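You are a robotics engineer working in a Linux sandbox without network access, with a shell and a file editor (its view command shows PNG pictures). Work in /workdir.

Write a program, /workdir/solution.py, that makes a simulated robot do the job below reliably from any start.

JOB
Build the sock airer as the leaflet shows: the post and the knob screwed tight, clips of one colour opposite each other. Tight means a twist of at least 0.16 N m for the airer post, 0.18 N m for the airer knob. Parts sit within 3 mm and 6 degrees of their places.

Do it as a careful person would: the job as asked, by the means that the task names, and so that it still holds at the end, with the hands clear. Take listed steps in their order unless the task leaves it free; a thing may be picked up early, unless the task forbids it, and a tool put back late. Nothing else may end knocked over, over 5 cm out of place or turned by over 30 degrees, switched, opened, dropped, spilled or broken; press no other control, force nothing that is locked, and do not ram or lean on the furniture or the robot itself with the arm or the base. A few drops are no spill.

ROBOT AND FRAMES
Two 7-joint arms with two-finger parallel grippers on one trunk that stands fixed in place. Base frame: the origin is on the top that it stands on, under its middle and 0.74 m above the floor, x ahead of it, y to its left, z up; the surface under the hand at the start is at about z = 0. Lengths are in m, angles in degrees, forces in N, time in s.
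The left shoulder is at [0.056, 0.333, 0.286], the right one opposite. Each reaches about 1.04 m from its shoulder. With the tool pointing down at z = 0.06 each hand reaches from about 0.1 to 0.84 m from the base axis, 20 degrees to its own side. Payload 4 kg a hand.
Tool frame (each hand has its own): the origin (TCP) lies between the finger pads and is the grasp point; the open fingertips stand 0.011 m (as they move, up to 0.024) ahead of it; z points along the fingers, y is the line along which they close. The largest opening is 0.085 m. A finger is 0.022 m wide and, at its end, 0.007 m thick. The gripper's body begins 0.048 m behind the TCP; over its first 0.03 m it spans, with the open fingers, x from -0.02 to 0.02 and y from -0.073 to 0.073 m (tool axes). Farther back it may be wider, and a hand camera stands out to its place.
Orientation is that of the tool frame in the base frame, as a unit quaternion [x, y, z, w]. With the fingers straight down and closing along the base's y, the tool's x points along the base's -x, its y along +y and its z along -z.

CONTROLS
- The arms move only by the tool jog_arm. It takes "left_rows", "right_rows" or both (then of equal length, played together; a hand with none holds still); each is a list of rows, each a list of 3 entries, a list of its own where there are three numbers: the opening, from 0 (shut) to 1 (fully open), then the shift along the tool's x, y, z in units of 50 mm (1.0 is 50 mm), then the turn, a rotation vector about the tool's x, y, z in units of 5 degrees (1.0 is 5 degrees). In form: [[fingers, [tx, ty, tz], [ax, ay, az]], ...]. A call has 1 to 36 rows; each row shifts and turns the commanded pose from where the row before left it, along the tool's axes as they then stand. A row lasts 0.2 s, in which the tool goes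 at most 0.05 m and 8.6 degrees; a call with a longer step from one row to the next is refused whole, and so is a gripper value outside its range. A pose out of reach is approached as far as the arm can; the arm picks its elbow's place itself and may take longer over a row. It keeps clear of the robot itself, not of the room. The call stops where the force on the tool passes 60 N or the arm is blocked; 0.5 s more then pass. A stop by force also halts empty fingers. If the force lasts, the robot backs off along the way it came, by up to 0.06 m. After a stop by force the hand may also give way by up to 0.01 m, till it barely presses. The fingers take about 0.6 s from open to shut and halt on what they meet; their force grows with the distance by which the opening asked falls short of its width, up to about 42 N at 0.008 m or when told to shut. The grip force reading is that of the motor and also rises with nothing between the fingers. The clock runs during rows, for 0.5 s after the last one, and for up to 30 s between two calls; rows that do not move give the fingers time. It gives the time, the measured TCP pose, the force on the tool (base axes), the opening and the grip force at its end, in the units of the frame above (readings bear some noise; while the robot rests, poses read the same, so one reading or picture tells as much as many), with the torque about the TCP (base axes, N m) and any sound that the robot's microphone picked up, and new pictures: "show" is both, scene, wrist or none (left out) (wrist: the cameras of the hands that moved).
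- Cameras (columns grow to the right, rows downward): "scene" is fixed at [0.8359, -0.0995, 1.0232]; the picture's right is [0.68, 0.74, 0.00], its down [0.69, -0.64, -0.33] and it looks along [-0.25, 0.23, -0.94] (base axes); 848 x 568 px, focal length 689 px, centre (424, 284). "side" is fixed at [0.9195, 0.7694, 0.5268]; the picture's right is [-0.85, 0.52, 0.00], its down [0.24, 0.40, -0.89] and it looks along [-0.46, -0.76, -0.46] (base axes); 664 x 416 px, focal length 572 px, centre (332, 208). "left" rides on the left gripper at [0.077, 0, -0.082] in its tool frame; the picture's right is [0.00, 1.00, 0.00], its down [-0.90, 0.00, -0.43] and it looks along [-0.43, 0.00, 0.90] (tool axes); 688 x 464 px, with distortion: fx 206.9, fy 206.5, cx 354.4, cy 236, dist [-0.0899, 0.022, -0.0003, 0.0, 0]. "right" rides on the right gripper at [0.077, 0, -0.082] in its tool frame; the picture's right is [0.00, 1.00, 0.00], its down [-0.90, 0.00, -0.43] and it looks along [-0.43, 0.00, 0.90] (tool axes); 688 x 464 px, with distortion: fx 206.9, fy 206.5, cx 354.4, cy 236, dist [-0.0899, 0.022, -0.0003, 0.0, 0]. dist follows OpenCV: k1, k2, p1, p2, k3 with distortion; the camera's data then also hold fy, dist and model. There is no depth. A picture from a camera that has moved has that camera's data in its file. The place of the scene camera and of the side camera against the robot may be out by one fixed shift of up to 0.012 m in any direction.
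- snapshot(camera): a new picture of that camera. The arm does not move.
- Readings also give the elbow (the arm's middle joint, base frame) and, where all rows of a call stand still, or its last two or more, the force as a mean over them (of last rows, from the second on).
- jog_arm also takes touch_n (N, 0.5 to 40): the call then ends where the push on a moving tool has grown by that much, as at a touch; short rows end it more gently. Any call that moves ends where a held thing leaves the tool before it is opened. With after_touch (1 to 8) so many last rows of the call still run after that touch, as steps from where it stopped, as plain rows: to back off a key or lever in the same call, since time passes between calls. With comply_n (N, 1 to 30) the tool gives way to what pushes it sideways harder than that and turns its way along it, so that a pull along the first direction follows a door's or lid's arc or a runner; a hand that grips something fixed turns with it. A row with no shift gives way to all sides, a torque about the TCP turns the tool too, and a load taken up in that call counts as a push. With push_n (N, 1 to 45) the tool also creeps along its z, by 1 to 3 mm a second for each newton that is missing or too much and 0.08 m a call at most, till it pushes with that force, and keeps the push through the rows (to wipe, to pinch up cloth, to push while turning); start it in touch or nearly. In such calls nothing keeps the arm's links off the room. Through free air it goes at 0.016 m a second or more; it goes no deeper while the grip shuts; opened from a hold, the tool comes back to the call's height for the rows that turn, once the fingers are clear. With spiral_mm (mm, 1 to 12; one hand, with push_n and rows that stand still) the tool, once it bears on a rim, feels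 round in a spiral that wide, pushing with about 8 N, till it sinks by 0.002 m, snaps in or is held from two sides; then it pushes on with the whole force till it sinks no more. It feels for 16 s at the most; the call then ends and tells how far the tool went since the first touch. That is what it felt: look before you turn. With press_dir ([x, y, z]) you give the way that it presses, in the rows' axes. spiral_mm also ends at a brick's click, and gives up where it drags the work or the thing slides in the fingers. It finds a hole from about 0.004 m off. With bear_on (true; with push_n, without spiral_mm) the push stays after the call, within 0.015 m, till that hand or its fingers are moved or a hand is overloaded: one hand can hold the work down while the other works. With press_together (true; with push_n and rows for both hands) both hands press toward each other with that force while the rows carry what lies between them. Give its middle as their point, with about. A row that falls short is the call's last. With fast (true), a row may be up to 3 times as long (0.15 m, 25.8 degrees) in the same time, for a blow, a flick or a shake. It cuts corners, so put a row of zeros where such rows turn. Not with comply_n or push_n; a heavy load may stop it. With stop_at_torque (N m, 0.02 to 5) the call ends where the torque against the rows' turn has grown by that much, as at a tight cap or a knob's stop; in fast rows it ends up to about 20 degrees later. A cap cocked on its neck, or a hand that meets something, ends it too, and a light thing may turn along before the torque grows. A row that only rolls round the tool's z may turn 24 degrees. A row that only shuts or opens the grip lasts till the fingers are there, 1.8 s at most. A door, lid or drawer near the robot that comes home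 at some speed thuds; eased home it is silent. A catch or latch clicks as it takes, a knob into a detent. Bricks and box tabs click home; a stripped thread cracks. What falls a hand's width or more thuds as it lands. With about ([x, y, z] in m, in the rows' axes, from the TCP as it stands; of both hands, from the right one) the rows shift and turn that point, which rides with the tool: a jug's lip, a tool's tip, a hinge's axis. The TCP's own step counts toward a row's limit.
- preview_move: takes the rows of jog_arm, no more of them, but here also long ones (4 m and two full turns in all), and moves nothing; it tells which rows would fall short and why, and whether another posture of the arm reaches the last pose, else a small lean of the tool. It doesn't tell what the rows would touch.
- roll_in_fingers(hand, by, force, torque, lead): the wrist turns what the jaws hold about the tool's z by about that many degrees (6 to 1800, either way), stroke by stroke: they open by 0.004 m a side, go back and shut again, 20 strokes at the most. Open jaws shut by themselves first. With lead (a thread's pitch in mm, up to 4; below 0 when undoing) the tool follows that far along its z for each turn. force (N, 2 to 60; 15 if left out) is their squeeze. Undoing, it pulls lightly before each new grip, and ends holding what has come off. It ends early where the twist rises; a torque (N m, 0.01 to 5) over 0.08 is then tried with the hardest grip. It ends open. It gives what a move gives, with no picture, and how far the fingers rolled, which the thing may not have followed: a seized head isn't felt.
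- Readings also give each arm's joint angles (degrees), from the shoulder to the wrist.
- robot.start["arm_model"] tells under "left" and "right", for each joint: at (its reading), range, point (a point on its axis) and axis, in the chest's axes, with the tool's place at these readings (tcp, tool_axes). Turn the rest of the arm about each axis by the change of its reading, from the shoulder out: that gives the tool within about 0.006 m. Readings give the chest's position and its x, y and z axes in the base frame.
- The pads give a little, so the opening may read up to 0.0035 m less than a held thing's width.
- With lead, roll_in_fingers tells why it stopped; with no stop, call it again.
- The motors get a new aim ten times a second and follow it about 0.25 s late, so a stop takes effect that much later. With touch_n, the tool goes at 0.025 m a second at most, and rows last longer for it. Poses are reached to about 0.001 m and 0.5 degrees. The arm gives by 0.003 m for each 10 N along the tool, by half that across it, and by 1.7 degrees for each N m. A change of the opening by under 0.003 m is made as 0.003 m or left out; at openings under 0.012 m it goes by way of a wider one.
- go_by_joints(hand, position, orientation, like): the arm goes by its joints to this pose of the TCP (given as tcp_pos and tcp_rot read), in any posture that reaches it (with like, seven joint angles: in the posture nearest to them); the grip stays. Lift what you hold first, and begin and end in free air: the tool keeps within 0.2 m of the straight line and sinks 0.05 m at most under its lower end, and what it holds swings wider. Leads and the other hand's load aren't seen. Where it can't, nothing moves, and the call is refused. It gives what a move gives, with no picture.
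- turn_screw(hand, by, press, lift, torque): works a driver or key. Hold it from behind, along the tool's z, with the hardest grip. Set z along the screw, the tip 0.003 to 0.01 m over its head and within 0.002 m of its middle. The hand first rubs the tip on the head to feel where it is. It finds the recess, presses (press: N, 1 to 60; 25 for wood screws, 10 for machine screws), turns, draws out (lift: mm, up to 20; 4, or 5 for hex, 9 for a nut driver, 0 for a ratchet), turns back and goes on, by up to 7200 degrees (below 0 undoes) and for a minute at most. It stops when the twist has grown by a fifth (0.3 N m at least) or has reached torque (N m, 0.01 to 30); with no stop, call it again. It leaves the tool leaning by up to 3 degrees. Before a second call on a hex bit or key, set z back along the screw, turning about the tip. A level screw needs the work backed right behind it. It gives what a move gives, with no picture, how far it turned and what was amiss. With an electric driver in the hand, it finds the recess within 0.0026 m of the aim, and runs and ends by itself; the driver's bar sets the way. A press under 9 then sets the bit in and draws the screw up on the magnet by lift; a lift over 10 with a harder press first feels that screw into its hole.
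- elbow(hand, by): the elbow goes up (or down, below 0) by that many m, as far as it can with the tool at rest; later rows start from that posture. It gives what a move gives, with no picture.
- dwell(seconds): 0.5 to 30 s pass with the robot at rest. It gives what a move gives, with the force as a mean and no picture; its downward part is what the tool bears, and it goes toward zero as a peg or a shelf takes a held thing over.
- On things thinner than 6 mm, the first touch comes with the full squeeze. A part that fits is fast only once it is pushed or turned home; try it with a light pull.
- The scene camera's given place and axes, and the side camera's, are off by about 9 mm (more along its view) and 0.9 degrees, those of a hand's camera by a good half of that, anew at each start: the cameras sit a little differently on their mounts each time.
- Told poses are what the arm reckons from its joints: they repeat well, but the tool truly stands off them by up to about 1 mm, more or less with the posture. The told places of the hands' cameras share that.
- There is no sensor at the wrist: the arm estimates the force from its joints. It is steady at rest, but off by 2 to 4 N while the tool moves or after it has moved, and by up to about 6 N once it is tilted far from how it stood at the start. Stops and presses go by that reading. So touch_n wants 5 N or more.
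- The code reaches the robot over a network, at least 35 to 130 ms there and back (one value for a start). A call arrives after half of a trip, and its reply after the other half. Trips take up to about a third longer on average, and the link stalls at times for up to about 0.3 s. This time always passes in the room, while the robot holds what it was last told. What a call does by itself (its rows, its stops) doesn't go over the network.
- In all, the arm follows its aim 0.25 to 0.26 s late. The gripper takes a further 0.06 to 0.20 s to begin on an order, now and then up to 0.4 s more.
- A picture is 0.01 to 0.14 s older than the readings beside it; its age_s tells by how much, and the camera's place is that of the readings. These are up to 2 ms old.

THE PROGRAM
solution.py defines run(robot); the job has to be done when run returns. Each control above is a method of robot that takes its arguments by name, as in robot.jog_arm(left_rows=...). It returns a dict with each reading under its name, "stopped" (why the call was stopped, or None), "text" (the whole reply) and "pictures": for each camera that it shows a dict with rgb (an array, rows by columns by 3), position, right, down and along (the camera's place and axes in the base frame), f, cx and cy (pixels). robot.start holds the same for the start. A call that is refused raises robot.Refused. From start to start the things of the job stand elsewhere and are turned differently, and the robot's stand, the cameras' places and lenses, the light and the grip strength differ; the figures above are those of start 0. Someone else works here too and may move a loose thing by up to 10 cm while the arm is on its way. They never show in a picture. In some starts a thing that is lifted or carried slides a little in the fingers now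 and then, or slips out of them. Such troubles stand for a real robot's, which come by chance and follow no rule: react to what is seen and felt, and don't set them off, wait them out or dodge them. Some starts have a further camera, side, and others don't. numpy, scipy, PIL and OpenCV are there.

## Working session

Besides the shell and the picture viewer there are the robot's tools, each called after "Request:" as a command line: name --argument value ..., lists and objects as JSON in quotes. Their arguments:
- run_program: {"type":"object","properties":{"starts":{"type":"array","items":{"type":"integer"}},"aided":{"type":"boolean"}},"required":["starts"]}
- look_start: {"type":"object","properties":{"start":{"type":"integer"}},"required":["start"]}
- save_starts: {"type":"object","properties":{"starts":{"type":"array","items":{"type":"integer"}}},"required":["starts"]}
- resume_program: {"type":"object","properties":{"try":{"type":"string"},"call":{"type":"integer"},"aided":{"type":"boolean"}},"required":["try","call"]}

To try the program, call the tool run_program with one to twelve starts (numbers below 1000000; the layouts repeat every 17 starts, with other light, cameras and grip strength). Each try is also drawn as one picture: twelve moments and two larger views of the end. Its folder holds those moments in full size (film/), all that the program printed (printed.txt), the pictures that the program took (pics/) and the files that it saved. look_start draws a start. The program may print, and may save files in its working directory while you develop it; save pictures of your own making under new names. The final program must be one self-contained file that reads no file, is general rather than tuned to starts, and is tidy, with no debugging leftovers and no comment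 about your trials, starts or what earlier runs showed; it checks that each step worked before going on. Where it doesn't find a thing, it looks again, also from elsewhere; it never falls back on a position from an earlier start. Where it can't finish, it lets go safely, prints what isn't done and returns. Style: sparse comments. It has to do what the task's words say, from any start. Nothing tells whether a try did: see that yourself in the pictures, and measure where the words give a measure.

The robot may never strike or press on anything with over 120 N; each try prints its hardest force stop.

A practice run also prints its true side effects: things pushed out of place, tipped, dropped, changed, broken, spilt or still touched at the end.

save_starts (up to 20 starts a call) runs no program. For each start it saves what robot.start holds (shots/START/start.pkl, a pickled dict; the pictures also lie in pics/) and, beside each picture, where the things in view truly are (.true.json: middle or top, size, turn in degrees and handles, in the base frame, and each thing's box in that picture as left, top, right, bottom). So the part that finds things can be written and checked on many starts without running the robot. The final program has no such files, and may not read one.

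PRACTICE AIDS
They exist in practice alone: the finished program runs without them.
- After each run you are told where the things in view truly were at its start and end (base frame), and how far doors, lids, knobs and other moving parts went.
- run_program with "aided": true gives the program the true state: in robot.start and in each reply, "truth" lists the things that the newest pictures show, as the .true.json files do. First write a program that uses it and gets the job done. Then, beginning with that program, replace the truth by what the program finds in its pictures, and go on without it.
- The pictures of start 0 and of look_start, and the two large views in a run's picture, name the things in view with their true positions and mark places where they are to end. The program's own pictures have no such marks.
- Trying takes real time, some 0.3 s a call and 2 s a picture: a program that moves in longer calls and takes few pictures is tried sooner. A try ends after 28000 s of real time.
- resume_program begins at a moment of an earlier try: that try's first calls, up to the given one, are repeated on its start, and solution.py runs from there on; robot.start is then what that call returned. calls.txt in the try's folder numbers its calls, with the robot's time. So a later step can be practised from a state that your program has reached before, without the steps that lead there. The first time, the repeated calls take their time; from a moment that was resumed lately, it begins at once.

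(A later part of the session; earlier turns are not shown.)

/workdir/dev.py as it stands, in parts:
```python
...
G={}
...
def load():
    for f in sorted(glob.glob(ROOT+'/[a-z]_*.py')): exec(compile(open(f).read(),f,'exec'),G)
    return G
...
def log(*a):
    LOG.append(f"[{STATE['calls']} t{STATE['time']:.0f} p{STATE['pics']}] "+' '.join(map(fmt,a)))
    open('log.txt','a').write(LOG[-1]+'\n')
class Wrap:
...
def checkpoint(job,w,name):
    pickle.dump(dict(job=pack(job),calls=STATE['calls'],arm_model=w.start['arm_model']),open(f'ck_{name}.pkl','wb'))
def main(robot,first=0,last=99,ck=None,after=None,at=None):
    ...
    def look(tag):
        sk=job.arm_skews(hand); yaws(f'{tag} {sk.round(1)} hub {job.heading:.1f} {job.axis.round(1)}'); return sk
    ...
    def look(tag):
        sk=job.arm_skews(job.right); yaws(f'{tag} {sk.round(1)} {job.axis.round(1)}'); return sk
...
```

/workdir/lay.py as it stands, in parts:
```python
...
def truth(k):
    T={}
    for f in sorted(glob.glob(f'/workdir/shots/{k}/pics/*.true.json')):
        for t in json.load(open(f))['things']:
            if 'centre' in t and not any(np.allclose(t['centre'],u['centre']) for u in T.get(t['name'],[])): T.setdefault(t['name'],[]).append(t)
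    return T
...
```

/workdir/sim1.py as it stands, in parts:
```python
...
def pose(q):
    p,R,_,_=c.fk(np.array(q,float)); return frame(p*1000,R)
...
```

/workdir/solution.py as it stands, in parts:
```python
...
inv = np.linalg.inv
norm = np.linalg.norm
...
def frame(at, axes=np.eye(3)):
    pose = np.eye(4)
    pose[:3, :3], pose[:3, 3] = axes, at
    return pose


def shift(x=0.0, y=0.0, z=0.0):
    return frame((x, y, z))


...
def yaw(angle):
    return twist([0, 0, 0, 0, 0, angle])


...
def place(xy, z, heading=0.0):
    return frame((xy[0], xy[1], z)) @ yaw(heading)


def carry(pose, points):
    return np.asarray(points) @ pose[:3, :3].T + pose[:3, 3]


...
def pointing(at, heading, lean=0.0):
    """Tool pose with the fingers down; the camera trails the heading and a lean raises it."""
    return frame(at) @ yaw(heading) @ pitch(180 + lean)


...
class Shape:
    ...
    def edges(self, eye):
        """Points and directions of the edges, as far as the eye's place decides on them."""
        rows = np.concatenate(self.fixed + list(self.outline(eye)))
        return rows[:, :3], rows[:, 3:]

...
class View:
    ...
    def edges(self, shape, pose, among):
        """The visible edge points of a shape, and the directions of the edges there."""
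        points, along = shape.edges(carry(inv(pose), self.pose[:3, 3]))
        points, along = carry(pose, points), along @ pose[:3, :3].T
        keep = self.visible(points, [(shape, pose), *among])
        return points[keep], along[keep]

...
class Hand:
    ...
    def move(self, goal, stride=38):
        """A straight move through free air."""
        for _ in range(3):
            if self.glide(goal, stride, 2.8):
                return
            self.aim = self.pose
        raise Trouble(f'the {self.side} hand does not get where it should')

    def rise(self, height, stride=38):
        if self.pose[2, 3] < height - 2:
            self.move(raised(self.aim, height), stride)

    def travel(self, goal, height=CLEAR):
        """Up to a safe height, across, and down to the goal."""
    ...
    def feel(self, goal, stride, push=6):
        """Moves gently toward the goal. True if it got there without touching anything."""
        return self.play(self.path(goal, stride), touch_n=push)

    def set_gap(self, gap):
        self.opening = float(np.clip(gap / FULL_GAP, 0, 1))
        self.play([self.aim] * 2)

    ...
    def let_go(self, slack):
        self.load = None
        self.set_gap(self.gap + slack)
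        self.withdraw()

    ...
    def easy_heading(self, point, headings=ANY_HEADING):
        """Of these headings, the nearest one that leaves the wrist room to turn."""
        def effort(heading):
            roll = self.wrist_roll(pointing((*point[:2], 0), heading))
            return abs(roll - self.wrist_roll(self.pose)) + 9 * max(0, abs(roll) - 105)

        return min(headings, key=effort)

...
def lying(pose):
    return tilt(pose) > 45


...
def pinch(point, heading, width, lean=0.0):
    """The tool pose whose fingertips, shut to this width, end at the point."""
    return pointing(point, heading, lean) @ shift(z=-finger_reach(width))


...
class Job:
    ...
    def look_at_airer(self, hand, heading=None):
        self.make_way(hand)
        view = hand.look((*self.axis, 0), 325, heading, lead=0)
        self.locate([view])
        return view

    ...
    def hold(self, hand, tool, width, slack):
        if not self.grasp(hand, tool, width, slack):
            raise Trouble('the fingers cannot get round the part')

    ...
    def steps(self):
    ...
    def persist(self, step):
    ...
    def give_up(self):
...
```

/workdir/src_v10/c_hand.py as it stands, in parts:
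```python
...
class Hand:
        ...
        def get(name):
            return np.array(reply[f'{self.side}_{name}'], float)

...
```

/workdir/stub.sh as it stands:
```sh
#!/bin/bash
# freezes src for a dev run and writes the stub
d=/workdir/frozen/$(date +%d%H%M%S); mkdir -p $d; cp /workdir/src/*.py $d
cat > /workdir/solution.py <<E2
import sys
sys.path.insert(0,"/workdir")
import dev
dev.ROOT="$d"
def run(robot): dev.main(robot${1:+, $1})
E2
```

View /workdir/view/a.png

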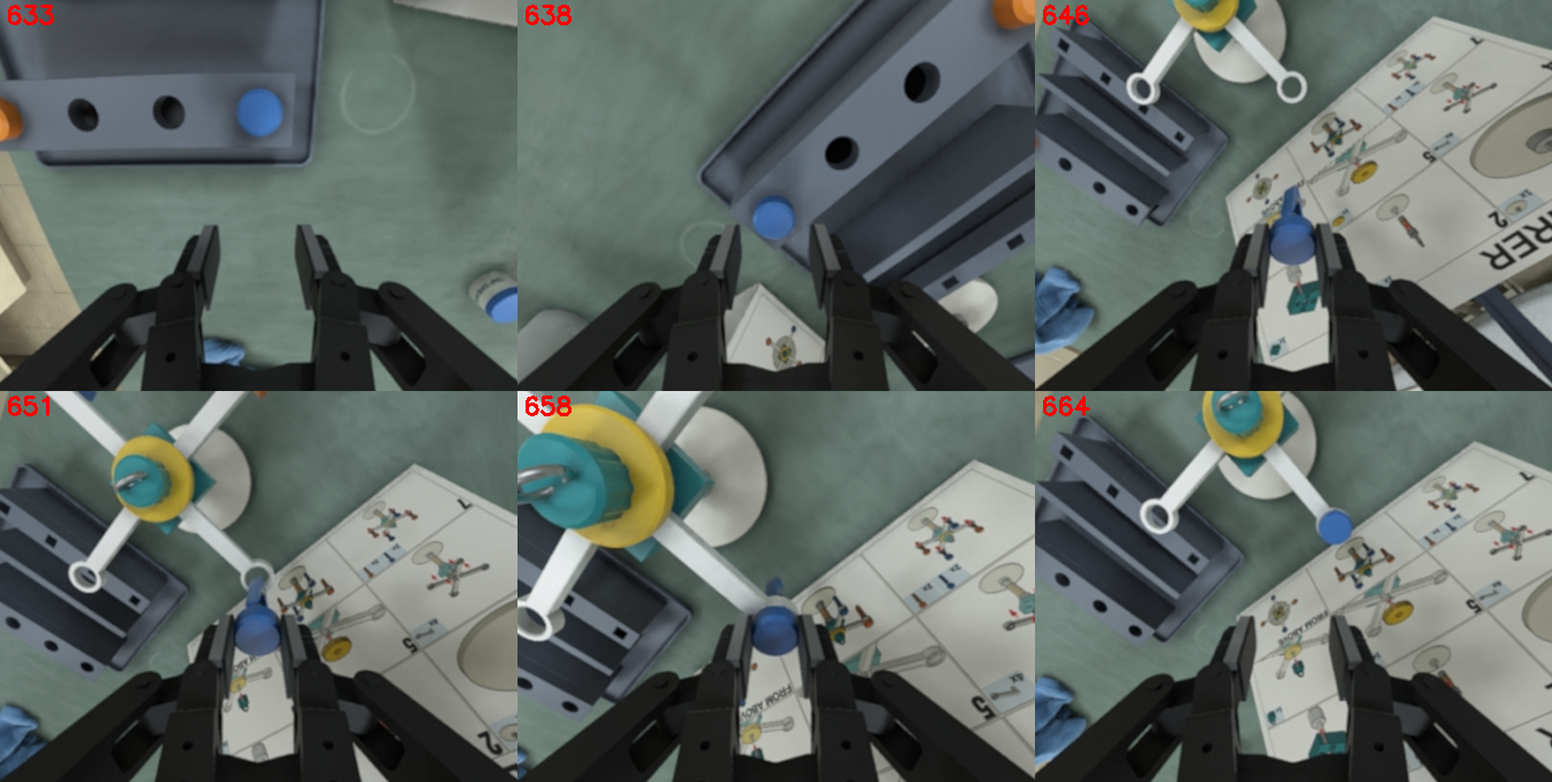

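```bash
cd /workdir; for r in 40 46; do python3 verdict.py $r | cut -c1-130; done
```

```text
040_start115 ok step 20 1154s skews [1, 0, 0, 0] clips [-1, 1, -1, -1] off 0.7 2 | 0.30 0.07  ; 0.10 0.03 T ; 0.52 0.09  | []
040_start116 ok step 20 1162s skews [0, 0, 0, -1] clips [1, -2, -1, 1] off 0.6 2 | 0.36 0.13  ; -0.03 0.06 T ; 0.48 0.14 T | ['9:a
040_start117 ok step 20 1120s skews [0, -2, -1, -1] clips [0, -1, -2, 0] off 1.5 2 | 0.31 -0.06  ; 0.65 -0.06  | ['1:the part has 
040_start118 ok step 20 1177s skews [0, 0, -1, 0] clips [-1, -2, 0, 0] off 0.9 2 | 0.35 -0.01  ; 0.61 0.02  | ['8:spiral']
040_start119 ok step 20 1105s skews [0, -1, 0, 0] clips [0, 0, -1, 0] off 1.1 2 | -0.21 -0.05 T ; 0.57 0.01  | []
040_start120 ok step 20 1196s skews [0, 0, -2, -1] clips [1, -2, -2, 0] off 1.7 2 | 0.23 0.07  ; -0.07 0.00 T ; 0.40 0.19 T | ['8:
040_start121 ok step 20 1101s skews [1, 0, 0, 0] clips [1, -2, -2, 0] off 0.9 2 | 0.34 0.11  ; 0.03 0.08 T ; 0.71 0.16 T | []
040_start122 ok step 20 1119s skews [0, 0, -1, 0] clips [2, -1, 0, 1] off 1.6 2 | 0.38 0.05  ; 0.55 0.09  | ['1:spiral', '11:spira
040_start123 FAIL step 19 1292s skews [0, 0, 0, 0] clips [-47, 0, -2, 1] off 33.4 2 | 0.22 0.07  ; -0.07 0.09 T ; 0.43 0.11 T | ['
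040_start126 ok step 20 1127s skews [1, 0, 0, 0] clips [0, -2, 3, 1] off 1.3 2 | 0.06 0.12 T ; 0.59 -0.08  | ['17:the part does no
040_start127 ok step 20 1158s skews [0, 0, 0, 0] clips [1, -1, 0, 1] off 0.9 2 | 0.55 0.05  ; 0.69 0.08  | ['8:spiral']
040_start128 ok step 20 1149s skews [0, 0, 0, 0] clips [0, -1, -1, 1] off 1.4 2 | -0.16 0.07 T ; 0.49 0.00  | []
046_start160 ok step 20 1164s skews [0, 1, 0, 0] clips [-1, -3, 1, 0] off 1.2 4 | 0.05 0.05 T ; 0.60 -0.01  | ['4:spiral', '8:spir
046_start161 ok step 20 1127s skews [-1, -1, 0, -1] clips [-1, 0, 0, 1] off 1.7 2 | 0.25 0.03  ; 0.04 0.12 T ; 0.65 0.21  | []
046_start162 ok step 20 1102s skews [1, 0, 0, 1] clips [0, 0, 1, 0] off 0.8 2 | 0.08 -0.01 T ; 0.46 0.14 T | []
046_start163 ok step 20 1117s skews [1, -1, -2, -1] clips [0, -1, 1, 1] off 1.9 2 | 0.37 0.17  ; -0.15 0.03 T ; 0.61 -0.09  | []
046_start164 ok step 20 1210s skews [0, 0, 0, 0] clips [0, -3, 0, 0] off 0.9 2 | 0.16 0.04 T ; 0.51 0.15  | ['1:the part has left 
046_start165 ok step 20 1209s skews [0, 0, 0, 1] clips [1, -2, 1, 1] off 0.9 2 | 0.46 0.05  ; 0.63 0.00  | ['11:a part is not wher
046_start166 ok step 20 1120s skews [-2, 0, -2, -2] clips [-1, -1, 0, 0] off 0.8 2 | 0.31 0.01  ; 0.55 -0.11  | []
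046_start167 ok step 20 1174s skews [-1, -1, -1, -1] clips [1, 0, 2, 1] off 1.6 2 | 0.13 0.02  ; -0.08 -0.08 T ; 0.62 0.15  | []
046_start168 ok step 20 1089s skews [1, -1, -1, 0] clips [1, 1, 0, 1] off 1.3 2 | 0.06 -0.22  ; -0.32 -0.12 T ; 0.51 -0.19  | ['8:
046_start169 ok step 20 1141s skews [0, 0, 0, 0] clips [-1, 0, 3, -3] off 0.7 2 | 0.46 0.11  ; 0.72 0.14  | []
046_start170 ok step 20 1140s skews [0, 0, 0, 0] clips [1, 0, -1, 1] off 1.5 2 | 0.05 0.15 T ; 0.55 0.22  | ['4:a part is not wher
046_start171 ok step 20 1103s skews [0, 0, 0, 0] clips [0, 0, 0, -1] off 1.4 2 | 0.03 0.01 T ; 0.52 0.00  | []
```

```bash
cd /workdir; cat src/a_core.py
```

```text
"""Builds the sock airer. Lengths are in mm, angles in degrees, poses are 4x4 matrices."""
import itertools
from contextlib import suppress
from functools import partial

import cv2
import numpy as np
from scipy.spatial.transform import Rotation

inv = np.linalg.inv
norm = np.linalg.norm


class Trouble(Exception):
    """A step did not work out."""


# ---------------------------------------------------------------- geometry

def frame(at, axes=np.eye(3)):
    pose = np.eye(4)
    pose[:3, :3], pose[:3, 3] = axes, at
    return pose


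def shift(x=0.0, y=0.0, z=0.0):
    return frame((x, y, z))


def twist(six):
    return frame(six[:3], Rotation.from_rotvec(np.radians(six[3:])).as_matrix())


def untwist(pose):
    return np.r_[pose[:3, 3], np.degrees(Rotation.from_matrix(pose[:3, :3]).as_rotvec())]


def yaw(angle):
    return twist([0, 0, 0, 0, 0, angle])


def pitch(angle):
    return twist([0, 0, 0, 0, angle, 0])


def place(xy, z, heading=0.0):
    return frame((xy[0], xy[1], z)) @ yaw(heading)


def carry(pose, points):
    return np.asarray(points) @ pose[:3, :3].T + pose[:3, 3]


def bearing(vector):
    return np.degrees(np.arctan2(vector[1], vector[0]))


def wrap(angle, period=360):
    return (angle + period / 2) % period - period / 2


def tilt(pose):
    return np.degrees(np.arccos(np.clip(pose[2, 2], -1, 1)))


def pointing(at, heading, lean=0.0):
    """Tool pose with the fingers down; the camera trails the heading and a lean raises it."""
    return frame(at) @ yaw(heading) @ pitch(180 + lean)


# ---------------------------------------------------------------- shapes

class Shape:
    """The edges and the bulk of a thing, in its own frame."""

    def __init__(self):
        self.fixed, self.lathes, self.boxes = [np.zeros((0, 6))], [], []

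    def line(self, start, end, step=2.0):
        start, run = np.array(start, float), np.subtract(end, start)
        count = max(2, int(norm(run) / step))
        along = np.linspace(1.5, norm(run) - 1.5, count)[:, None] / norm(run)
        self.fixed.append(np.c_[start + along * run, np.tile(run / norm(run), (count, 1))])
        return self

    def loop(self, corners):
        for start, end in zip(corners, corners[1:] + corners[:1]):
            self.line(start, end)
        return self

    def square(self, x, y, z, half):
        return self.loop([(x + a * half, y + b * half, z) for a, b in ((1, 1), (-1, 1), (-1, -1), (1, -1))])

    @staticmethod
    def circle(radius, z, x=0.0):
        turn = np.linspace(0, 2 * np.pi, int(np.clip(4 * radius, 20, 140)), endpoint=False)
        c, s = np.cos(turn), np.sin(turn)
        return np.c_[x + radius * c, radius * s, z + 0 * c, -s, c, 0 * c]

    def ring(self, radius, z, x=0.0):
        self.fixed.append(self.circle(radius, z, x))
        return self

    def join(self, other, pose):
        """Takes over the fixed edges of another shape."""
        for rows in other.fixed:
            self.fixed.append(np.c_[carry(pose, rows[:, :3]), rows[:, 3:] @ pose[:3, :3].T])
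        return self

    def lathe(self, *profile, x=0.0):
        """A round body, given as (radius, z) from the bottom up; its outline counts as edges."""
        self.lathes.append((np.array(profile, float), x))
        return self

    def box(self, low, high):
        self.boxes.append((np.array(low, float), np.array(high, float)))
        return self

    def crown(self, radius):
        """Points round the top of the round body."""
        return self.circle(radius, self.lathes[0][0][-1, 1])[:, :3]

    def outline(self, eye):
        for profile, x in self.lathes:
            off = eye[:2] - (x, 0)
            closed = np.r_[[(0, profile[0, 1])], profile, [(0, profile[-1, 1])]]
            steps = np.diff(closed, axis=0)
            for (radius, z), before, after in zip(profile, steps, steps[1:]):
                rim = self.circle(radius, z, x)
                outward = np.c_[rim[:, 4], -rim[:, 3]] @ off - radius
                facing = [dz * outward - dr * (eye[2] - z) > 0 for dr, dz in (before, after)]
                yield rim[facing[0] != facing[1]]
                if after[1] > 3.5:
                    slope = after[0] / after[1]
                    rise = np.arange(1.5, after[1] - 1, 2.0)
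                    r = radius + slope * rise
                    cosine = (r + slope * (eye[2] - z - rise)) / max(norm(off), 1e-6)
                    r, rise, cosine = (v[np.abs(cosine) < 0.98] for v in (r, rise, cosine))
                    for side in (-1, 1):
                        turn = np.arctan2(off[1], off[0]) + side * np.arccos(cosine)
                        c, s = np.cos(turn), np.sin(turn)
                        yield np.c_[x + r * c, r * s, z + rise, slope * c, slope * s, 1 + 0 * c]

    def edges(self, eye):
        """Points and directions of the edges, as far as the eye's place decides on them."""
        rows = np.concatenate(self.fixed + list(self.outline(eye)))
        return rows[:, :3], rows[:, 3:]

    def contains(self, points, skin=0.25):
        inside = np.zeros(points.shape[:-1], bool)
        for low, high in self.boxes:
            inside |= ((points > low + skin) & (points < high - skin)).all(-1)
        for profile, x in self.lathes:
            limit = np.minimum(*(np.interp(points[..., 2] + dz, profile[:, 1], profile[:, 0], 0, 0)
                                 for dz in (-skin, skin)))
            inside |= np.hypot(points[..., 0] - x, points[..., 1]) < limit - skin
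        return inside


def finger_reach(gap):
    """How far the fingertips stand ahead of the TCP."""
    return np.sqrt(57.15 ** 2 - (gap / 2 - 5.6) ** 2) - 32.8


def gripper_shape(gap):
    shape, tip, half = Shape(), finger_reach(gap), gap / 2
    for low, high in ((half - 0.5, half + 9), (-half - 9, -half + 0.5)):
        shape.box((-12, low, -60), (12, high, tip + 0.5))
    for low, high in ((half + 6, half + 17), (-half - 17, -half - 6)):
        shape.box((-10, low, -60), (10, high, tip - 15))
    for low, high in ((half + 1, half + 40), (-half - 40, -half - 1)):
        shape.box((-20, low, -60), (20, high, tip - 42))
    return shape.box((-22, -75, -130), (22, 75, -47))


# ---------------------------------------------------------------- seeing

TABLE_COLOUR = np.array([100, 120, 108], np.float32)
COLOURS = {  # hue, saturation and value, once the table is balanced to TABLE_COLOUR
    'teal': ((168, 0.33, 25), (196, 1, 999)),
    'yellow': ((46, 0.42, 80), (68, 1, 999)),
    'wood': ((28, 0.30, 70), (46, 0.70, 999)),
    'white': ((0, 0, 158), (360, 0.2, 999)),
    'grey': ((172, 0.06, 35), (250, 0.45, 150)),
}
TINTS = {'orange': (1, 0, -1), 'blue': (-1, 0, 1)}  # what is left of the caps' colours even in glare
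AREA = np.array([(300, -640), (720, 640)])
CELL = 1.5
JOINT_DOUBT = [0.05, 0.05, 0.05, 0.05, 0.2, 0.2, 0.05]


def camera_pose(picture):
    axes = np.array([picture['right'], picture['down'], picture['along']]).T
    return frame(1000 * np.array(picture['position']), Rotation.from_matrix(axes).as_matrix())


class View:
    """One picture of a hand camera."""

    def __init__(self, picture, hand):
        self.told, self.joints, self.tool_at = camera_pose(picture), hand.joints, hand.pose_at
        self.allow_for(hand.errors)
        self.depth_doubt = 0 if hand.errors.any() else 15
        self.tool = self.pose @ inv(hand.bracket @ twist(hand.errors[:6]))
        self.screens = [(gripper_shape(hand.gap), self.tool)]
        self.focal = np.array([picture['f'], picture.get('fy', picture['f'])])
        self.centre = np.array([picture['cx'], picture['cy']])
        self.lens = np.array(picture.get('dist', np.zeros(5)), float)
        self.rgb = picture['rgb'].astype(np.float32)
        top = cv2.blur(self.plan(0), (3, 3))[30:220:2, ::2]
        lit = top[top.min(2) > 35]
        if len(lit) > 200:
            green = np.log(lit) @ (-1, 2, -1)
            table = lit[np.abs(green - np.sort(green)[int(0.85 * len(lit))]) < 0.07]
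            self.rgb *= TABLE_COLOUR / np.median(table, axis=0)
        glare = np.clip((picture['rgb'].astype(np.float32) - 240) / 12, 0, 1)
        self.rgb += glare * (self.rgb.max(2, keepdims=True) - self.rgb)
        smooth = cv2.GaussianBlur(self.rgb, (0, 0), 0.6)
        self.dv, self.du = np.gradient(smooth, axis=(0, 1))
        uu, vv, uv = ((a * b).mean(2) for a, b in ((self.du, self.du), (self.dv, self.dv), (self.du, self.dv)))
        size = np.sqrt(uu + vv) + 1e-3
        self.grain = cv2.GaussianBlur(np.dstack([uu - vv, 2 * uv]) / (size * (size + 7))[..., None], (0, 0), 0.7)

    def allow_for(self, errors):
        """errors: how the camera is off on its mount (six numbers), then how the joints' readings are (seven)."""
        arm = self.tool_at(self.joints + errors[6:]) @ inv(self.tool_at(self.joints))
        self.pose = arm @ self.told @ twist(errors[:6])

    def pixels(self, points):
        seen = (np.asarray(points) - self.pose[:3, 3]) @ self.pose[:3, :3]
        flat = np.clip(seen[..., :2] / np.maximum(seen[..., 2:], 1.0), -9, 9)
        x, y = flat[..., 0], flat[..., 1]
        k1, k2, p1, p2, k3 = self.lens
        r = x * x + y * y
        gain = 1 + r * (k1 + r * (k2 + r * k3))
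        bent = [x * gain + 2 * p1 * x * y + p2 * (r + 2 * x * x), y * gain + p1 * (r + 2 * y * y) + 2 * p2 * x * y]
        return np.stack(bent, -1) * self.focal + self.centre

    def sample(self, image, pixels):
        pixels = np.clip(pixels, -9, 9999).astype(np.float32)
        return cv2.remap(image, pixels[..., 0], pixels[..., 1], cv2.INTER_CUBIC)

    def plan(self, z):
        """The work area at height z, as seen from above."""
        x, y = np.meshgrid(*(np.arange(low, high, CELL) for low, high in AREA.T), indexing='ij')
        return self.sample(self.rgb, self.pixels(np.dstack([x, y, z + 0 * x])))

    @staticmethod
    def coloured(rgb, colour):
        if colour in TINTS:
            return rgb @ TINTS[colour] > 26
        return cv2.inRange(cv2.cvtColor(np.maximum(rgb, 0), cv2.COLOR_RGB2HSV), *COLOURS[colour])

    def share(self, colour, points):
        """How many of these points show this colour, from 0 to 1."""
        return np.mean(self.coloured(self.sample(self.rgb, self.pixels(points)[None]), colour) > 0)

    def blobs(self, colour, z, least, most):
        """Outlines of the patches of this colour and size (mm2) at height z, largest first."""
        mask = self.coloured(cv2.GaussianBlur(self.plan(z), (0, 0), 0.8), colour)
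        mask = cv2.morphologyEx(mask, cv2.MORPH_OPEN, np.ones((2, 2), np.uint8))
        found = cv2.findContours(mask, cv2.RETR_EXTERNAL, cv2.CHAIN_APPROX_NONE)[0]
        found = [c for c in found if least < cv2.contourArea(c) * CELL ** 2 < most]
        found = [AREA[0] + CELL * c[:, 0, ::-1] for c in sorted(found, key=cv2.contourArea, reverse=True)]
        return [outline for outline in found if self.overlooks(outline.mean(0), z)]

    def overlooks(self, xy, z):
        return norm(xy - self.pose[:2, 3]) < 1.1 * (self.pose[2, 3] - z)

    def visible(self, points, things):
        eye = self.pose[:3, 3]
        ray = eye - points
        length = norm(ray, axis=1)[:, None]
        way = np.minimum(np.r_[0.7, 1.4, 2.2, 3:20:1.3, 20:300:3.0] / length, 1)
        path = points[:, None] + way[..., None] * ray[:, None]
        pixels = self.pixels(points)
        clear = ((pixels > 6) & (pixels < np.array(self.rgb.shape[1::-1]) - 7)).all(1)
        for shape, pose in self.screens + things:
            clear &= ~shape.contains(carry(inv(pose), path)).any(1)
        return clear

    def edges(self, shape, pose, among):
        """The visible edge points of a shape, and the directions of the edges there."""
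        points, along = shape.edges(carry(inv(pose), self.pose[:3, 3]))
        points, along = carry(pose, points), along @ pose[:3, :3].T
        keep = self.visible(points, [(shape, pose), *among])
        return points[keep], along[keep]

    def normals(self, points, along):
        normal = (self.pixels(points + 0.1 * along) - self.pixels(points))[..., ::-1] * (1, -1)
        return normal / (norm(normal, axis=-1, keepdims=True) + 1e-9)

    def trace(self, points, normal, reach):
        """Where the picture's edges lie near these points, their weight, and their bright side."""
        offsets = np.arange(-reach - 1.5, reach + 1.6, 0.25)
        base = self.pixels(points)
        slope = 0
        for aside in (-0.8, 0, 0.8):
            line = (base + aside * normal[:, ::-1] * (1, -1))[:, None] + offsets[:, None] * normal[:, None]
            slope += (self.sample(self.du, line) * normal[:, :1, None]
                      + self.sample(self.dv, line) * normal[:, 1:, None]) / 3
        size = np.sqrt((slope ** 2).mean(2))
        peaks = (size >= np.roll(size, 1, 1)) & (size >= np.roll(size, -1, 1)) & (np.abs(offsets) <= reach)
        merit = size * peaks * np.exp(-(offsets / reach) ** 2)
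        best, rows = merit.argmax(1), np.arange(len(points))
        height = size[rows, best] * (merit.max(1) > 0)
        crest = np.maximum(size - 0.7 * height[:, None], 0) * (np.abs(offsets - offsets[best, None]) < 1.3) + 1e-9
        found = base + ((crest @ offsets) / crest.sum(1))[:, None] * normal
        return found, np.where(height > 2, height / (height + 6), 0), np.sign(slope[rows, best].sum(1))


def oblong(outline):
    """Middle, heading of the long side, length and width of the box round an outline."""
    middle, sides, angle = cv2.minAreaRect(outline.astype(np.float32))
    return np.array(middle), angle + 90 * (sides[0] < sides[1]), max(sides), min(sides)


def search(shape, pose, views, span, about, among=()):
    """The pose within +-span, along and round the axes of about, whose edges the views show best."""
    seen = []
    for view in views:
        points, along = view.edges(shape, pose, among)
        every = 1 + len(points) // 130
        if len(points):
            seen.append((view, carry(inv(about), points[::every]), along[::every] @ about[:3, :3]))
    if not seen or not np.any(span):
        return pose
    sweep = np.zeros(6)
    for (view, local, _), axis in itertools.product(seen, np.flatnonzero(span)):
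        moved = view.pixels(carry(about @ twist(np.eye(6)[axis]), local)) - view.pixels(carry(about, local))
        sweep[axis] = max(sweep[axis], np.median(norm(moved, axis=1)) * span[axis])
    stride = 1.4
    while np.prod(2 * np.ceil(sweep / stride) + 1) > 20000:
        stride *= 1.1
    steps = [np.linspace(-s, s, 2 * n + 1) for s, n in zip(span, np.ceil(sweep / stride).astype(int))]
    every_shift, found = np.array(list(itertools.product(*steps[:3]))), []
    for shifts, *turn in itertools.product(np.array_split(every_shift, 1 + len(every_shift) // 2000), *steps[3:]):
        turned, grid = about @ twist([0, 0, 0, *turn]), np.c_[shifts, np.tile(turn, (len(shifts), 1))]
        score = -0.02 * ((grid / np.maximum(span, 1e-9)) ** 2).sum(1)
        for view, local, along in seen:
            points = carry(turned, local)
            u, v = view.normals(points, along @ turned[:3, :3].T).T
            grain = view.sample(view.grain, view.pixels(points + (shifts @ about[:3, :3].T)[:, None]))
            score += (grain * np.c_[u * u - v * v, 2 * u * v]).sum((1, 2)) / sum(len(s[1]) for s in seen)
        found.append((score.max(), grid[score.argmax()]))
    return about @ twist(max(found, key=lambda item: item[0])[1]) @ inv(about) @ pose


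def fit(shape, pose, views, sigma, span=np.zeros(6), about=None, among=(), errors=None):
    """Fits a shape's edges to the views; gives its pose and the share of the edges that are there.

    sigma is how far the pose may be off along and round the axes of about (the shape's own if left out).
    The errors of the camera and the arm, if given, are fitted as well, in place.
    """
    about = pose if about is None else about
    sigma, origin = np.array(sigma, float), inv(about) @ pose
    free = np.flatnonzero(sigma)
    six = untwist(inv(about) @ search(shape, pose, views, np.array(span, float), about, among) @ inv(origin))
    state = np.r_[six[free], 0, [] if errors is None else errors]
    spread = np.r_[sigma[free], 0.3, [] if errors is None else [6] * 3 + [0.6] * 3 + JOINT_DOUBT]

    def unpack(state):
        six[free] = state[:len(free)]
        if errors is not None:
            errors[:] = state[-len(errors):]
            for view in views:
                view.allow_for(errors)
        return about @ twist(six) @ origin

    def misses(state):
        pose = unpack(state)
        return np.concatenate([((view.pixels(carry(pose, local)) - found) * normal).sum(1) - state[len(free)] * side
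                               for view, local, normal, found, side in traced])

    for reach in (3.5, 2.5, 1.5, 1.25):
        pose, traced, weights = unpack(state), [], []
        for view in views:
            points, along = view.edges(shape, pose, among)
            if len(points):
                normal = view.normals(points, along)
                found, weight, side = view.trace(points, normal, reach)
                traced.append((view, carry(inv(pose), points), normal, found, side))
                weights.append(weight)
        if sum(map(len, weights)) < 12:
            return pose, 0.0
        weights, miss = np.concatenate(weights), misses(state)
        slopes = np.array([(misses(state + 0.01 * unit) - miss) / 0.01 for unit in np.eye(len(state))])
        step = np.zeros(len(state))
        for _ in range(8):
            stray = 4 * (miss + step @ slopes) / reach
            trust = 500 * len(traced) / len(miss) * weights ** 2 / (1 + stray ** 2) ** 1.5
            step = -np.linalg.solve((slopes * trust) @ slopes.T + np.diag(spread ** -2),
                                    slopes @ (trust * miss) + state / spread ** 2)
        state = state + step
    return unpack(state), float(np.mean((weights > 0) & (np.abs(misses(state)) < 0.7)))
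```

```bash
cd /workdir; cat src/d_find.py; cat drop.sh
```

```text
# ---------------------------------------------------------------- finding

SLIDING = (6, 6, 0.5, 0, 0, 0)
TURNING = (6, 6, 0.5, 0, 0, 6)


def best(found, least):
    """The poses among (pose, support) that are supported well enough, the best first."""
    return [pose for pose, support in sorted(found, key=lambda item: -item[1]) if support > least]


def lying(pose):
    return tilt(pose) > 45


def trays(view):
    return [cv2.boxPoints(cv2.minAreaRect(blob.astype(np.float32))) for blob in view.blobs('grey', 15, 25000, 90000)]


def floor_at(view, xy):
    return FLOOR * any(cv2.pointPolygonTest(tray, tuple(map(float, xy[:2])), False) > 0 for tray in trays(view))


def spot_upright(view, shape, colour, level, areas, z=None, among=(), turn=0):
    """Upright parts at height z or on the floor, whose colour shows best so far above their bottom."""
    found = []
    for blob in view.blobs(colour, level + (FLOOR if z is None else z), *areas)[:6]:
        middle = oblong(blob)[0]
        guess = place(middle, floor_at(view, middle) if z is None else z)
        found.append(fit(shape, guess, [view], (9, 9, 1 + view.depth_doubt, 0, 0, turn),
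                         (14, 14, view.depth_doubt, 0, 0, turn), among=among))
    return best(found, 0.5)


def spot_foot(view):
    return spot_upright(view, FOOT, 'white', 12, (6000, 17000), 0)


def spot_hub(view):
    return spot_upright(view, HUB, 'teal', 20, (1300, 7000), turn=45)


def spot_disc(view):
    return spot_upright(view, DISC, 'yellow', 10, (1200, 3800))


def refit_flat(view, shape, pose, turn=0):
    """A flat part lies on the floor, unless it has fallen with one side onto a rim."""
    found, least = fit(shape, pose, [view], (6, 6, 0.5, 0, 0, turn), (5, 5, 0, 0, 0, turn)), 0.85
    for rise, side in itertools.product((5, 11), range(0, 360, 45)) if found[1] < 0.7 else ():
        guess = shift(z=rise) @ pose @ yaw(side) @ pitch(12) @ yaw(-side)
        tipped = fit(shape, guess, [view], (6, 6, 6, 9, 9, turn), (7, 7, 4, 0, 0, turn))
        if tipped[1] > least:
            found, least = tipped, tipped[1]
    return found


def refit_post(view, pose, span=5):
    if not lying(pose):
        return fit(POST, pose, [view], (9, 9, 2, 0, 0, 0), (2 * span, 2 * span, 0, 0, 0, 0))
    about = place(carry(pose, (0, 0, 60)), pose[2, 3], bearing(pose[:2, 2]))
    return fit(POST, pose, [view], (9, 9, 0.5, 0, 1, 9), (1.5 * span, span, 0, 0, 0, 1.5 * span), about)


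def refit_askew(views, heading):
    """A post that has fallen may rest with one end on a rim or on another part."""
    found = [(None, 0)]
    for z, slope, flip in itertools.product((17, 30, 43), range(-15, 46, 15), (0, 180)):
        for blob in views[-1].blobs('wood', z, 300, 3500)[:1]:
            about = place(oblong(blob)[0], z, heading + flip)
            guess = about @ pitch(90 - slope) @ shift(z=-43)
            found.append(fit(POST, guess, views, (9, 9, 9, 0, 9, 9), (9, 4, 7, 0, 8, 8), about))
    return max(found, key=lambda item: item[1])


def spot_post(view):
    guesses = []
    for blob in view.blobs('wood', 19, 500, 3500)[:3]:
        middle, heading = oblong(blob)[:2]
        guesses += [place(middle, floor_at(view, middle) + 13.3, heading + flip) @ pitch(87) @ shift(z=-43)
                    for flip in (0, 180)]
    guesses += [place(oblong(blob)[0], FLOOR) for blob in view.blobs('wood', FLOOR + 43, 80, 2500)[:3]]
    return best([refit_post(view, guess, 7) for guess in guesses], 0.5)


def spot_knob(view, among):
    """From above the knob is round if it stands; if it lies, it is oblong with the shiny loop beside it."""
    found = []
    beside = np.dstack(np.meshgrid(np.arange(15, 27), np.arange(-7, 8), [0]))
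    for blob in view.blobs('teal', 22, 450, 1200):
        middle, heading, length, width = oblong(blob)
        if width < 19 or length > 48 or not view.visible(np.array([(*middle, 22)]), among)[0]:
            continue
        floor = floor_at(view, middle)
        if width > 27:
            found.append(place(middle, floor))
        else:
            sides = [place(middle, floor + 15, heading + turn) for turn in (90, -90)]
            side = max(sides, key=lambda side: view.sample(view.rgb, view.pixels(carry(side, beside))).mean(2).std())
            found.append(side @ pitch(90) @ shift(z=-10.5))
    return found


def refit_knob(view, pose):
    if not lying(pose):
        return fit(KNOB, pose, [view], SLIDING, (3, 3, 0, 0, 0, 0))
    return fit(KNOB, pose, [view], TURNING, (2, 2, 0, 0, 0, 6), frame(carry(pose, (0, 0, 10))))


def loop_heading(view, axis):
    """The heading of the bare wire loop on the knob, seen from straight above."""
    turn, radius = np.meshgrid(np.radians(np.arange(0, 360, 6)), np.arange(3, 9.5))
    points = np.dstack([axis[0] + radius * np.cos(turn), axis[1] + radius * np.sin(turn), KNOB_TOP - 3 + 0 * turn])
    saturation = cv2.cvtColor(np.maximum(view.sample(view.rgb, view.pixels(points)), 0), cv2.COLOR_RGB2HSV)[..., 1]
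    return np.angle(-(saturation * np.exp(2j * turn)).sum(), deg=True) / 2


def spot_arms(view, among):
    found = []
    for blob in view.blobs('white', RACK + 10, 700, 3200)[:8]:
        middle, heading, length, _ = oblong(blob)
        if 85 < length < 130:
            guesses = [place(middle, RACK - 18, heading + flip) @ shift(-46.5) for flip in (0, 180)]
            found.append(max((fit(ARM, guess, [view], TURNING, (9, 6, 0, 0, 0, 9), guess @ shift(46.5), among)
                              for guess in guesses), key=lambda item: item[1]))
    return best(found, 0.66)


def spot_clips(view, colour, among):
    """In the grey rack, the caps stand out as discs of their tint."""
    radius = CELL * np.hypot(*np.mgrid[-14:15, -14:15])
    disc, ring = radius < 11, np.abs(radius - 17.5) < 2.5
    contrast = cv2.filter2D(view.plan(RACK + 9) @ TINTS[colour], -1, disc / disc.sum() - ring / ring.sum())
    found = [(place(AREA[0] + CELL * peak, RACK - 66), contrast[tuple(peak)])
             for peak in np.argwhere(contrast == cv2.dilate(contrast, np.ones((21, 21))))]
    return [pose for pose in best(found, 44)
            if view.overlooks(pose[:2, 3], RACK) and view.visible(carry(pose, CAP.crown(6)), among).mean() > 0.7
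            and view.share(colour, carry(pose, CAP.crown(6))) > 0.7
            and view.share('grey', carry(pose, CAP.crown(19))) > 0.3]


def obstacles(view, own):
    """Points on the trays' rims and on the outlines of the parts other than the one at own."""
    points = [np.zeros((1, 2))]
    for corners in trays(view):
        corners += 3 * (corners.mean(0) - corners) / norm(corners[0] - corners.mean(0))
        points += [np.linspace(a, b, 100) for a, b in zip(corners, np.roll(corners, 1, 0))]
    for colour in ('teal', 'yellow', 'wood'):
        points += [blob for blob in view.blobs(colour, 18, 200, 7000)
                   if cv2.pointPolygonTest(blob.astype(np.float32), tuple(map(float, own[:2])), True) < -3]
    return np.concatenate(points)


def room(tool, gap, points):
    """How far the fingers stay from the nearest of these points."""
    tips = place(carry(tool, (0, 0, finger_reach(gap) - 6)), 0, heading_of(tool))
    x, y = np.abs(carry(inv(tips), np.c_[points, 0 * points[:, 0]])[:, :2]).T
    return np.maximum(x - 13, np.abs(y - gap / 2 - 2) - 6).min()
#!/bin/bash
./stub.sh; sed -i "s/^def run.*/def run(robot): dev.dropper(robot, $1)/" solution.py; cat solution.py | tail -1
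```

```bash
cd /workdir; cat lay.py | head -30; python3 - <<'E'
from lay import truth
import numpy as np
for k in range(17):
    T=truth(k)
    T=T if isinstance(T,dict) else {x['name']:x for x in T}
    if k==0: print({n:{a:b for a,b in (v if isinstance(v,dict) else v[0]).items() if a in('centre','size','yaw')} for n,v in T.items() if 'tray' in n or 'post' in n or 'knob' in n})
E
```

```text
import json,pickle,glob,numpy as np
from kin import *
from devlib import down
def truth(k):
    T={}
    for f in sorted(glob.glob(f'/workdir/shots/{k}/pics/*.true.json')):
        for t in json.load(open(f))['things']:
            if 'centre' in t and not any(np.allclose(t['centre'],u['centre']) for u in T.get(t['name'],[])): T.setdefault(t['name'],[]).append(t)
    return T
if __name__=='__main__':
  for k in range(17):
    s=pickle.load(open(f'shots/{k}/start.pkl','rb')); T=truth(k)
    f=A(T['airer foot'][0]['centre']); out=[]
    for h in('left','right'):
        c=Chain(s['arm_model'][h],A(s['chest position'])); P=c.fk(c.at)[2]
        sh=P[1]; out.append(np.hypot(*(f-sh)[:2]))
    L=[np.linalg.norm(P[3]-P[1]),np.linalg.norm(P[5]-P[3]),np.linalg.norm(c.tcp-P[5])]
    p=T['airer post'][0]; tr=T['airer post tray'][0]
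    a=np.radians(p.get('yaw',0)); d=A([np.cos(a),np.sin(a)]); b=np.radians(tr['yaw']); M=A([[np.cos(b),-np.sin(b)],[np.sin(b),np.cos(b)]])
    rel=lambda n:np.round((A(T[n][0]['centre'][:2])-tr['centre'][:2])@M*1000).astype(int)
    print(k,np.round(s['chest position'],3),'foot',f[:2],'dL %.2f dR %.2f'%tuple(out),'tray',tr['centre'][:2],tr['size'][:2],'post',rel('airer post'),round(p.get('yaw',0)-tr['yaw']),'hub',rel('airer hub'),'disc',rel('lock disc'),'knob',rel('airer knob'),'clipy',max(t['centre'][1] for t in T['blue sock clip']))
  print(L,sh)
{'airer post': {'centre': [0.521, -0.313, 0.019], 'size': [0.03, 0.03, 0.144], 'yaw': 11.0}, 'airer knob': {'centre': [0.584, -0.275, 0.023], 'size': [0.03, 0.03, 0.039], 'yaw': 90.0}, 'airer arm tray': {'centre': [0.518, 0.31, 0.037], 'size': [0.228, 0.268, 0.074], 'yaw': 86.0}, 'airer post tray': {'centre': [0.524, -0.225, 0.009], 'size': [0.228, 0.268, 0.017], 'yaw': 90.0}}
```

```bash
cd /workdir; python3 - <<'E'
from lay import truth
import numpy as np,pickle
A=np.array
for k in range(17):
    T=truth(k); s=pickle.load(open(f'shots/{k}/start.pkl','rb'))
    tr=T['airer post tray'][0]; b=np.radians(tr['yaw']); M=A([[np.cos(b),-np.sin(b)],[np.sin(b),np.cos(b)]])
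    rel=lambda n:np.round((A(T[n][0]['centre'][:2])-tr['centre'][:2])@M*1000).astype(int).tolist()
    f=lambda n:(A(T[n][0]['centre'][:2])*1000).astype(int).tolist()
    print(k,'chest',np.round(A(s['chest position'])*1000).astype(int).tolist(),'foot',f('airer foot'),'ptray',f('airer post tray'),tr['yaw'],'atray',f('airer arm tray'),T['airer arm tray'][0]['yaw'],'| post',rel('airer post'),round(T['airer post'][0].get('yaw',0)-tr['yaw']),'hub',rel('airer hub'),'disc',rel('lock disc'),'knob',rel('airer knob'))
E
sed -n '/^def push_experiment/,$p' dev.py | tail -25
```

```text
0 chest [0, 0, 286] foot [487, 71] ptray [524, -225] 90.0 atray [518, 310] 86.0 | post [-88, 3] -79 hub [32, 50] disc [50, -60] knob [-50, -60]
1 chest [0, 0, 286] foot [462, -37] ptray [524, -351] 88.0 atray [522, 219] 89.0 | post [-84, 45] -108 hub [50, 60] disc [47, -29] knob [-20, -70]
2 chest [0, 0, 286] foot [461, -13] ptray [474, -275] 90.0 atray [477, 280] 91.0 | post [-10, -11] 19 hub [50, 60] disc [50, -60] knob [-50, -60]
3 chest [0, 0, 286] foot [469, -14] ptray [526, -326] 83.0 atray [524, 225] 90.0 | post [-83, 36] 73 hub [32, 63] disc [67, -63] knob [-15, -71]
        sk=job.arm_skews(hand); yaws(f'{tag} {sk.round(1)} hub {job.heading:.1f} {job.axis.round(1)}'); return sk
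    sk=look('start')
    for k,angle in ((0,-7),(1,-7),(2,5),(3,-9)):
        push(k,angle); sk=look(f'skewed {k} {angle}')
        for i in range(3):
            if abs(sk[k])<1: break
            push(k,-0.5*i*sk[k]); sk=look(f'pinched {k}')
    r=job.right; heading=r.outward(job.axis)+150
    wire=g.loop_heading(job.look_at_airer(r,heading),job.axis)
    job.grasp(r,g.pinch((*job.axis,g.DISC_TOP+23.5),heading+g.wrap(wire-heading,180),4),4.5,16)
    way=(g.carry(g.yaw(r.outward(job.axis)),(-0.17,0,-0.985))@r.pose[:3,:3]).tolist()
    r.play([r.aim]*6,press_dir=way,**g.PRESS); r.opening=0; r.play([r.aim]*4,press_dir=way,**g.PRESS)
    r.play([r.aim@g.yaw(-a) for a in np.arange(1,29)*1.5],**g.PRESS); loaded=r.torque[2]; r.set_gap(46); log('EXP undo twist',loaded-r.torque[2]); r.withdraw()
    look('undone'); job.tighten_knob(); look('retightened')
def anew_experiment(job,w,times=3):
    g=type('g',(),G)
    def look(tag):
        sk=job.arm_skews(job.right); yaws(f'{tag} {sk.round(1)} {job.axis.round(1)}'); return sk
    look('start')
    for k in range(times):
        checkpoint(job,w,f'x{k}')
        try: job.loosen_knob()
        except G['Trouble'] as e: log('NOTE TROUBLE',e)
        job.get_clear(); look('loosened'); job.pinch_eyes(); job.get_clear()
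        job.persist(job.run_knob_down); look('rundown'); job.persist(job.align_arms); job.persist(job.tighten_knob); look('tight')Traceback (most recent call last):
  File "<stdin>", line 9, in <module>
  File "<stdin>", line 8, in <lambda>
KeyError: 'airer arm tray'
```

```bash
cd /workdir; python3 - <<'E'
from lay import truth
import numpy as np,pickle
A=np.array
for k in range(4,17):
    T=truth(k); s=pickle.load(open(f'shots/{k}/start.pkl','rb'))
    tr=T['airer post tray'][0]; b=np.radians(tr['yaw']); M=A([[np.cos(b),-np.sin(b)],[np.sin(b),np.cos(b)]])
    rel=lambda n:np.round((A(T[n][0]['centre'][:2])-tr['centre'][:2])@M*1000).astype(int).tolist() if n in T else None
    f=lambda n:((A(T[n][0]['centre'][:2])*1000).astype(int).tolist(),T[n][0].get('yaw')) if n in T else None
    print(k,'foot',f('airer foot')[0],'ptray',*f('airer post tray'),'atray',f('airer arm tray'),'| post',rel('airer post'),round(T['airer post'][0].get('yaw',0)-tr['yaw']),'hub',rel('airer hub'),'disc',rel('lock disc'),'knob',rel('airer knob'))
E
```

```text
4 foot [528, 13] ptray [539, -238] 94.0 atray None | post [-82, 4] -87 hub [66, 45] disc [49, -61] knob [-51, -60]
5 foot [516, 8] ptray [538, -227] 94.0 atray ([524, 325], 90.0) | post [-91, 54] -76 hub [41, 57] disc [21, -65] knob [-49, -61]
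6 foot [508, 57] ptray [524, -225] 90.0 atray ([522, 318], 87.0) | post [-20, 27] -105 hub [63, 16] disc [47, -79] knob [-50, -60]
7 foot [488, 15] ptray [524, -275] 90.0 atray ([518, 278], 80.0) | post [-50, 75] 0 hub [22, 43] disc [32, -73] knob [-26, -53]
8 foot [477, -5] ptray [529, -306] 94.0 atray None | post [-45, 28] -33 hub [49, 60] disc [61, -32] knob [-5, -80]
9 foot [497, -7] ptray [524, -325] 90.0 atray ([532, 233], 87.0) | post [-16, 23] -108 hub [50, 33] disc [37, -75] knob [-50, -60]
10 foot [508, 32] ptray [541, -232] 93.0 atray ([531, 316], 96.0) | post [-29, 49] 0 hub [37, 63] disc [50, -60] knob [-50, -60]Traceback (most recent call last):
  File "<stdin>", line 6, in <module>
KeyError: 'airer post tray'
```

```bash
cd /workdir; cat >> dev.py <<'E'
def shuffle(robot,last=99,gap=12):
    """Lays the tray's parts and the foot out anew, then runs a fresh job on that."""
    def hook(job,w):
        g=type('g',(),G); hand=job.right
        rng=np.random.default_rng(int(np.sum(robot.start['pictures']['right']['rgb'][::9,::9])))
        job.persist(job.prepare_right)
        hand.look((510,-280,0),317); T=truth(); tray=T['tray']
        tray=[x for x in STATE['last']['truth'] if x['name']=='airer post tray'][0]
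        TR=g.place(1000*np.array(tray['centre'][:2]),0,tray['yaw'])
        disc=lambda c,r:np.array([c+np.array([x,y]) for x in np.arange(-r,r+1,2.) for y in np.arange(-r,r+1,2.) if x*x+y*y<=r*r])
        C=lambda n:1000*np.array(T[n]['centre'][:2])
        taken={'hub':disc(C('hub'),36),'disc':disc(C('disc'),27),'knob':disc(C('knob'),22),'peg':disc(g.carry(TR,(-50,75,0))[:2],4)}
        for name,take in (('post',job.take_post),('knob',job.take_knob),('hub',job.take_hub),('disc',job.take_disc)):
            if name=='post' and T['post']['centre'][2]>0.04: taken['post']=disc(C('post'),16); continue
            job.persist(lambda:take(hand)); pose=hand.source@hand.held
            pts=g.carry(pose,hand.load.edges(g.carry(g.inv(pose),pose[:3,3]+(0,0,999)))[0])
            if name=='knob' and g.lying(pose): pts=np.r_[pts,g.carry(pose,[(0,y,39) for y in(-10,0,10)]+[(x,0,39) for x in(-10,10)])]
            mid=pts.mean(0)*(1,1,0); others=np.concatenate([v for k,v in taken.items() if k!=name]); turn=rng.uniform(-180,180)
            for n in range(5000):
                if n%300==299: turn=rng.uniform(-180,180)
                M=g.frame(g.carry(TR,(rng.uniform(-100,100),rng.uniform(-120,120),0)))@g.yaw(turn)@g.frame(-mid)
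                p=g.carry(M,pts); q=np.abs(g.carry(g.inv(TR),p))
                if q[:,0].max()<106 and q[:,1].max()<126 and g.norm(p[::3,None,:2]-others[::2],axis=2).min()>gap and g.norm(others-p[:,:2].mean(0),axis=1).min()>gap: break
            else: M=np.eye(4); p=pts
            tool=M@hand.source; log('NOTE LAY',name,round(turn),g.carry(g.inv(TR),p).mean(0)[:2].round())
            hand.travel(g.shift(z=30)@tool,200); hand.feel(g.shift(z=0.5)@tool,2,6); hand.let_go(7); hand.source=None; hand.rise(235)
            hull=G['cv2'].convexHull(p[:,:2].astype(np.float32)); grid=disc(p[:,:2].mean(0).round(),85)
            taken[name]=np.array([x for x in grid if G['cv2'].pointPolygonTest(hull,tuple(map(float,x)),False)>=0])
        job.look_at_airer(hand); R=[x for x in STATE['last']['truth'] if x['name']=='airer arm tray']
        low=1000*tray['centre'][1]+114+20+64+12; high=(1000*R[0]['centre'][1]-114-20-64-12) if R else job.axis[1]
        to=np.array([np.clip(job.axis[0]+rng.uniform(-45,45),430,548),rng.uniform(min(low,job.axis[1]),max(high,job.axis[1]))])
        tool=g.pinch((*job.axis,18),hand.easy_heading(job.axis),28); job.hold(hand,tool,28,20)
        hand.move(g.shift(z=8)@hand.aim,5); hand.move(g.frame((*(to-job.axis),0))@hand.aim,10); hand.feel(g.shift(z=-8)@hand.aim,1.5); hand.let_go(20); log('NOTE LAY foot',to.round())
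        hand.set_gap(85); hand.travel(g.pointing((500,-150,250),0)); 
        r=robot.dwell(seconds=1); r['arm_model']=w.start['arm_model']; r['pictures']={h:robot.snapshot(camera=h)['pictures'][h] for h in('left','right')}; w.start=r
        job=G['Job'](w)
        for i,(name,step) in enumerate(job.steps()):
            if i<=last:
                checkpoint(job,w,i); log('STEP',i,name)
                try: job.persist(step)
                except G['Trouble'] as e:
                    log('FAIL',str(e)[:60]); job.give_up(); return
    main(robot,0,-1,after=hook)
E
./stub.sh; sed -i "s/^def run.*/def run(robot): dev.shuffle(robot)/" solution.py; cat solution.py
```

```text
import sys
sys.path.insert(0,"/workdir")
import dev
dev.ROOT="/workdir/frozen/29114727"
def run(robot): dev.shuffle(robot)
```

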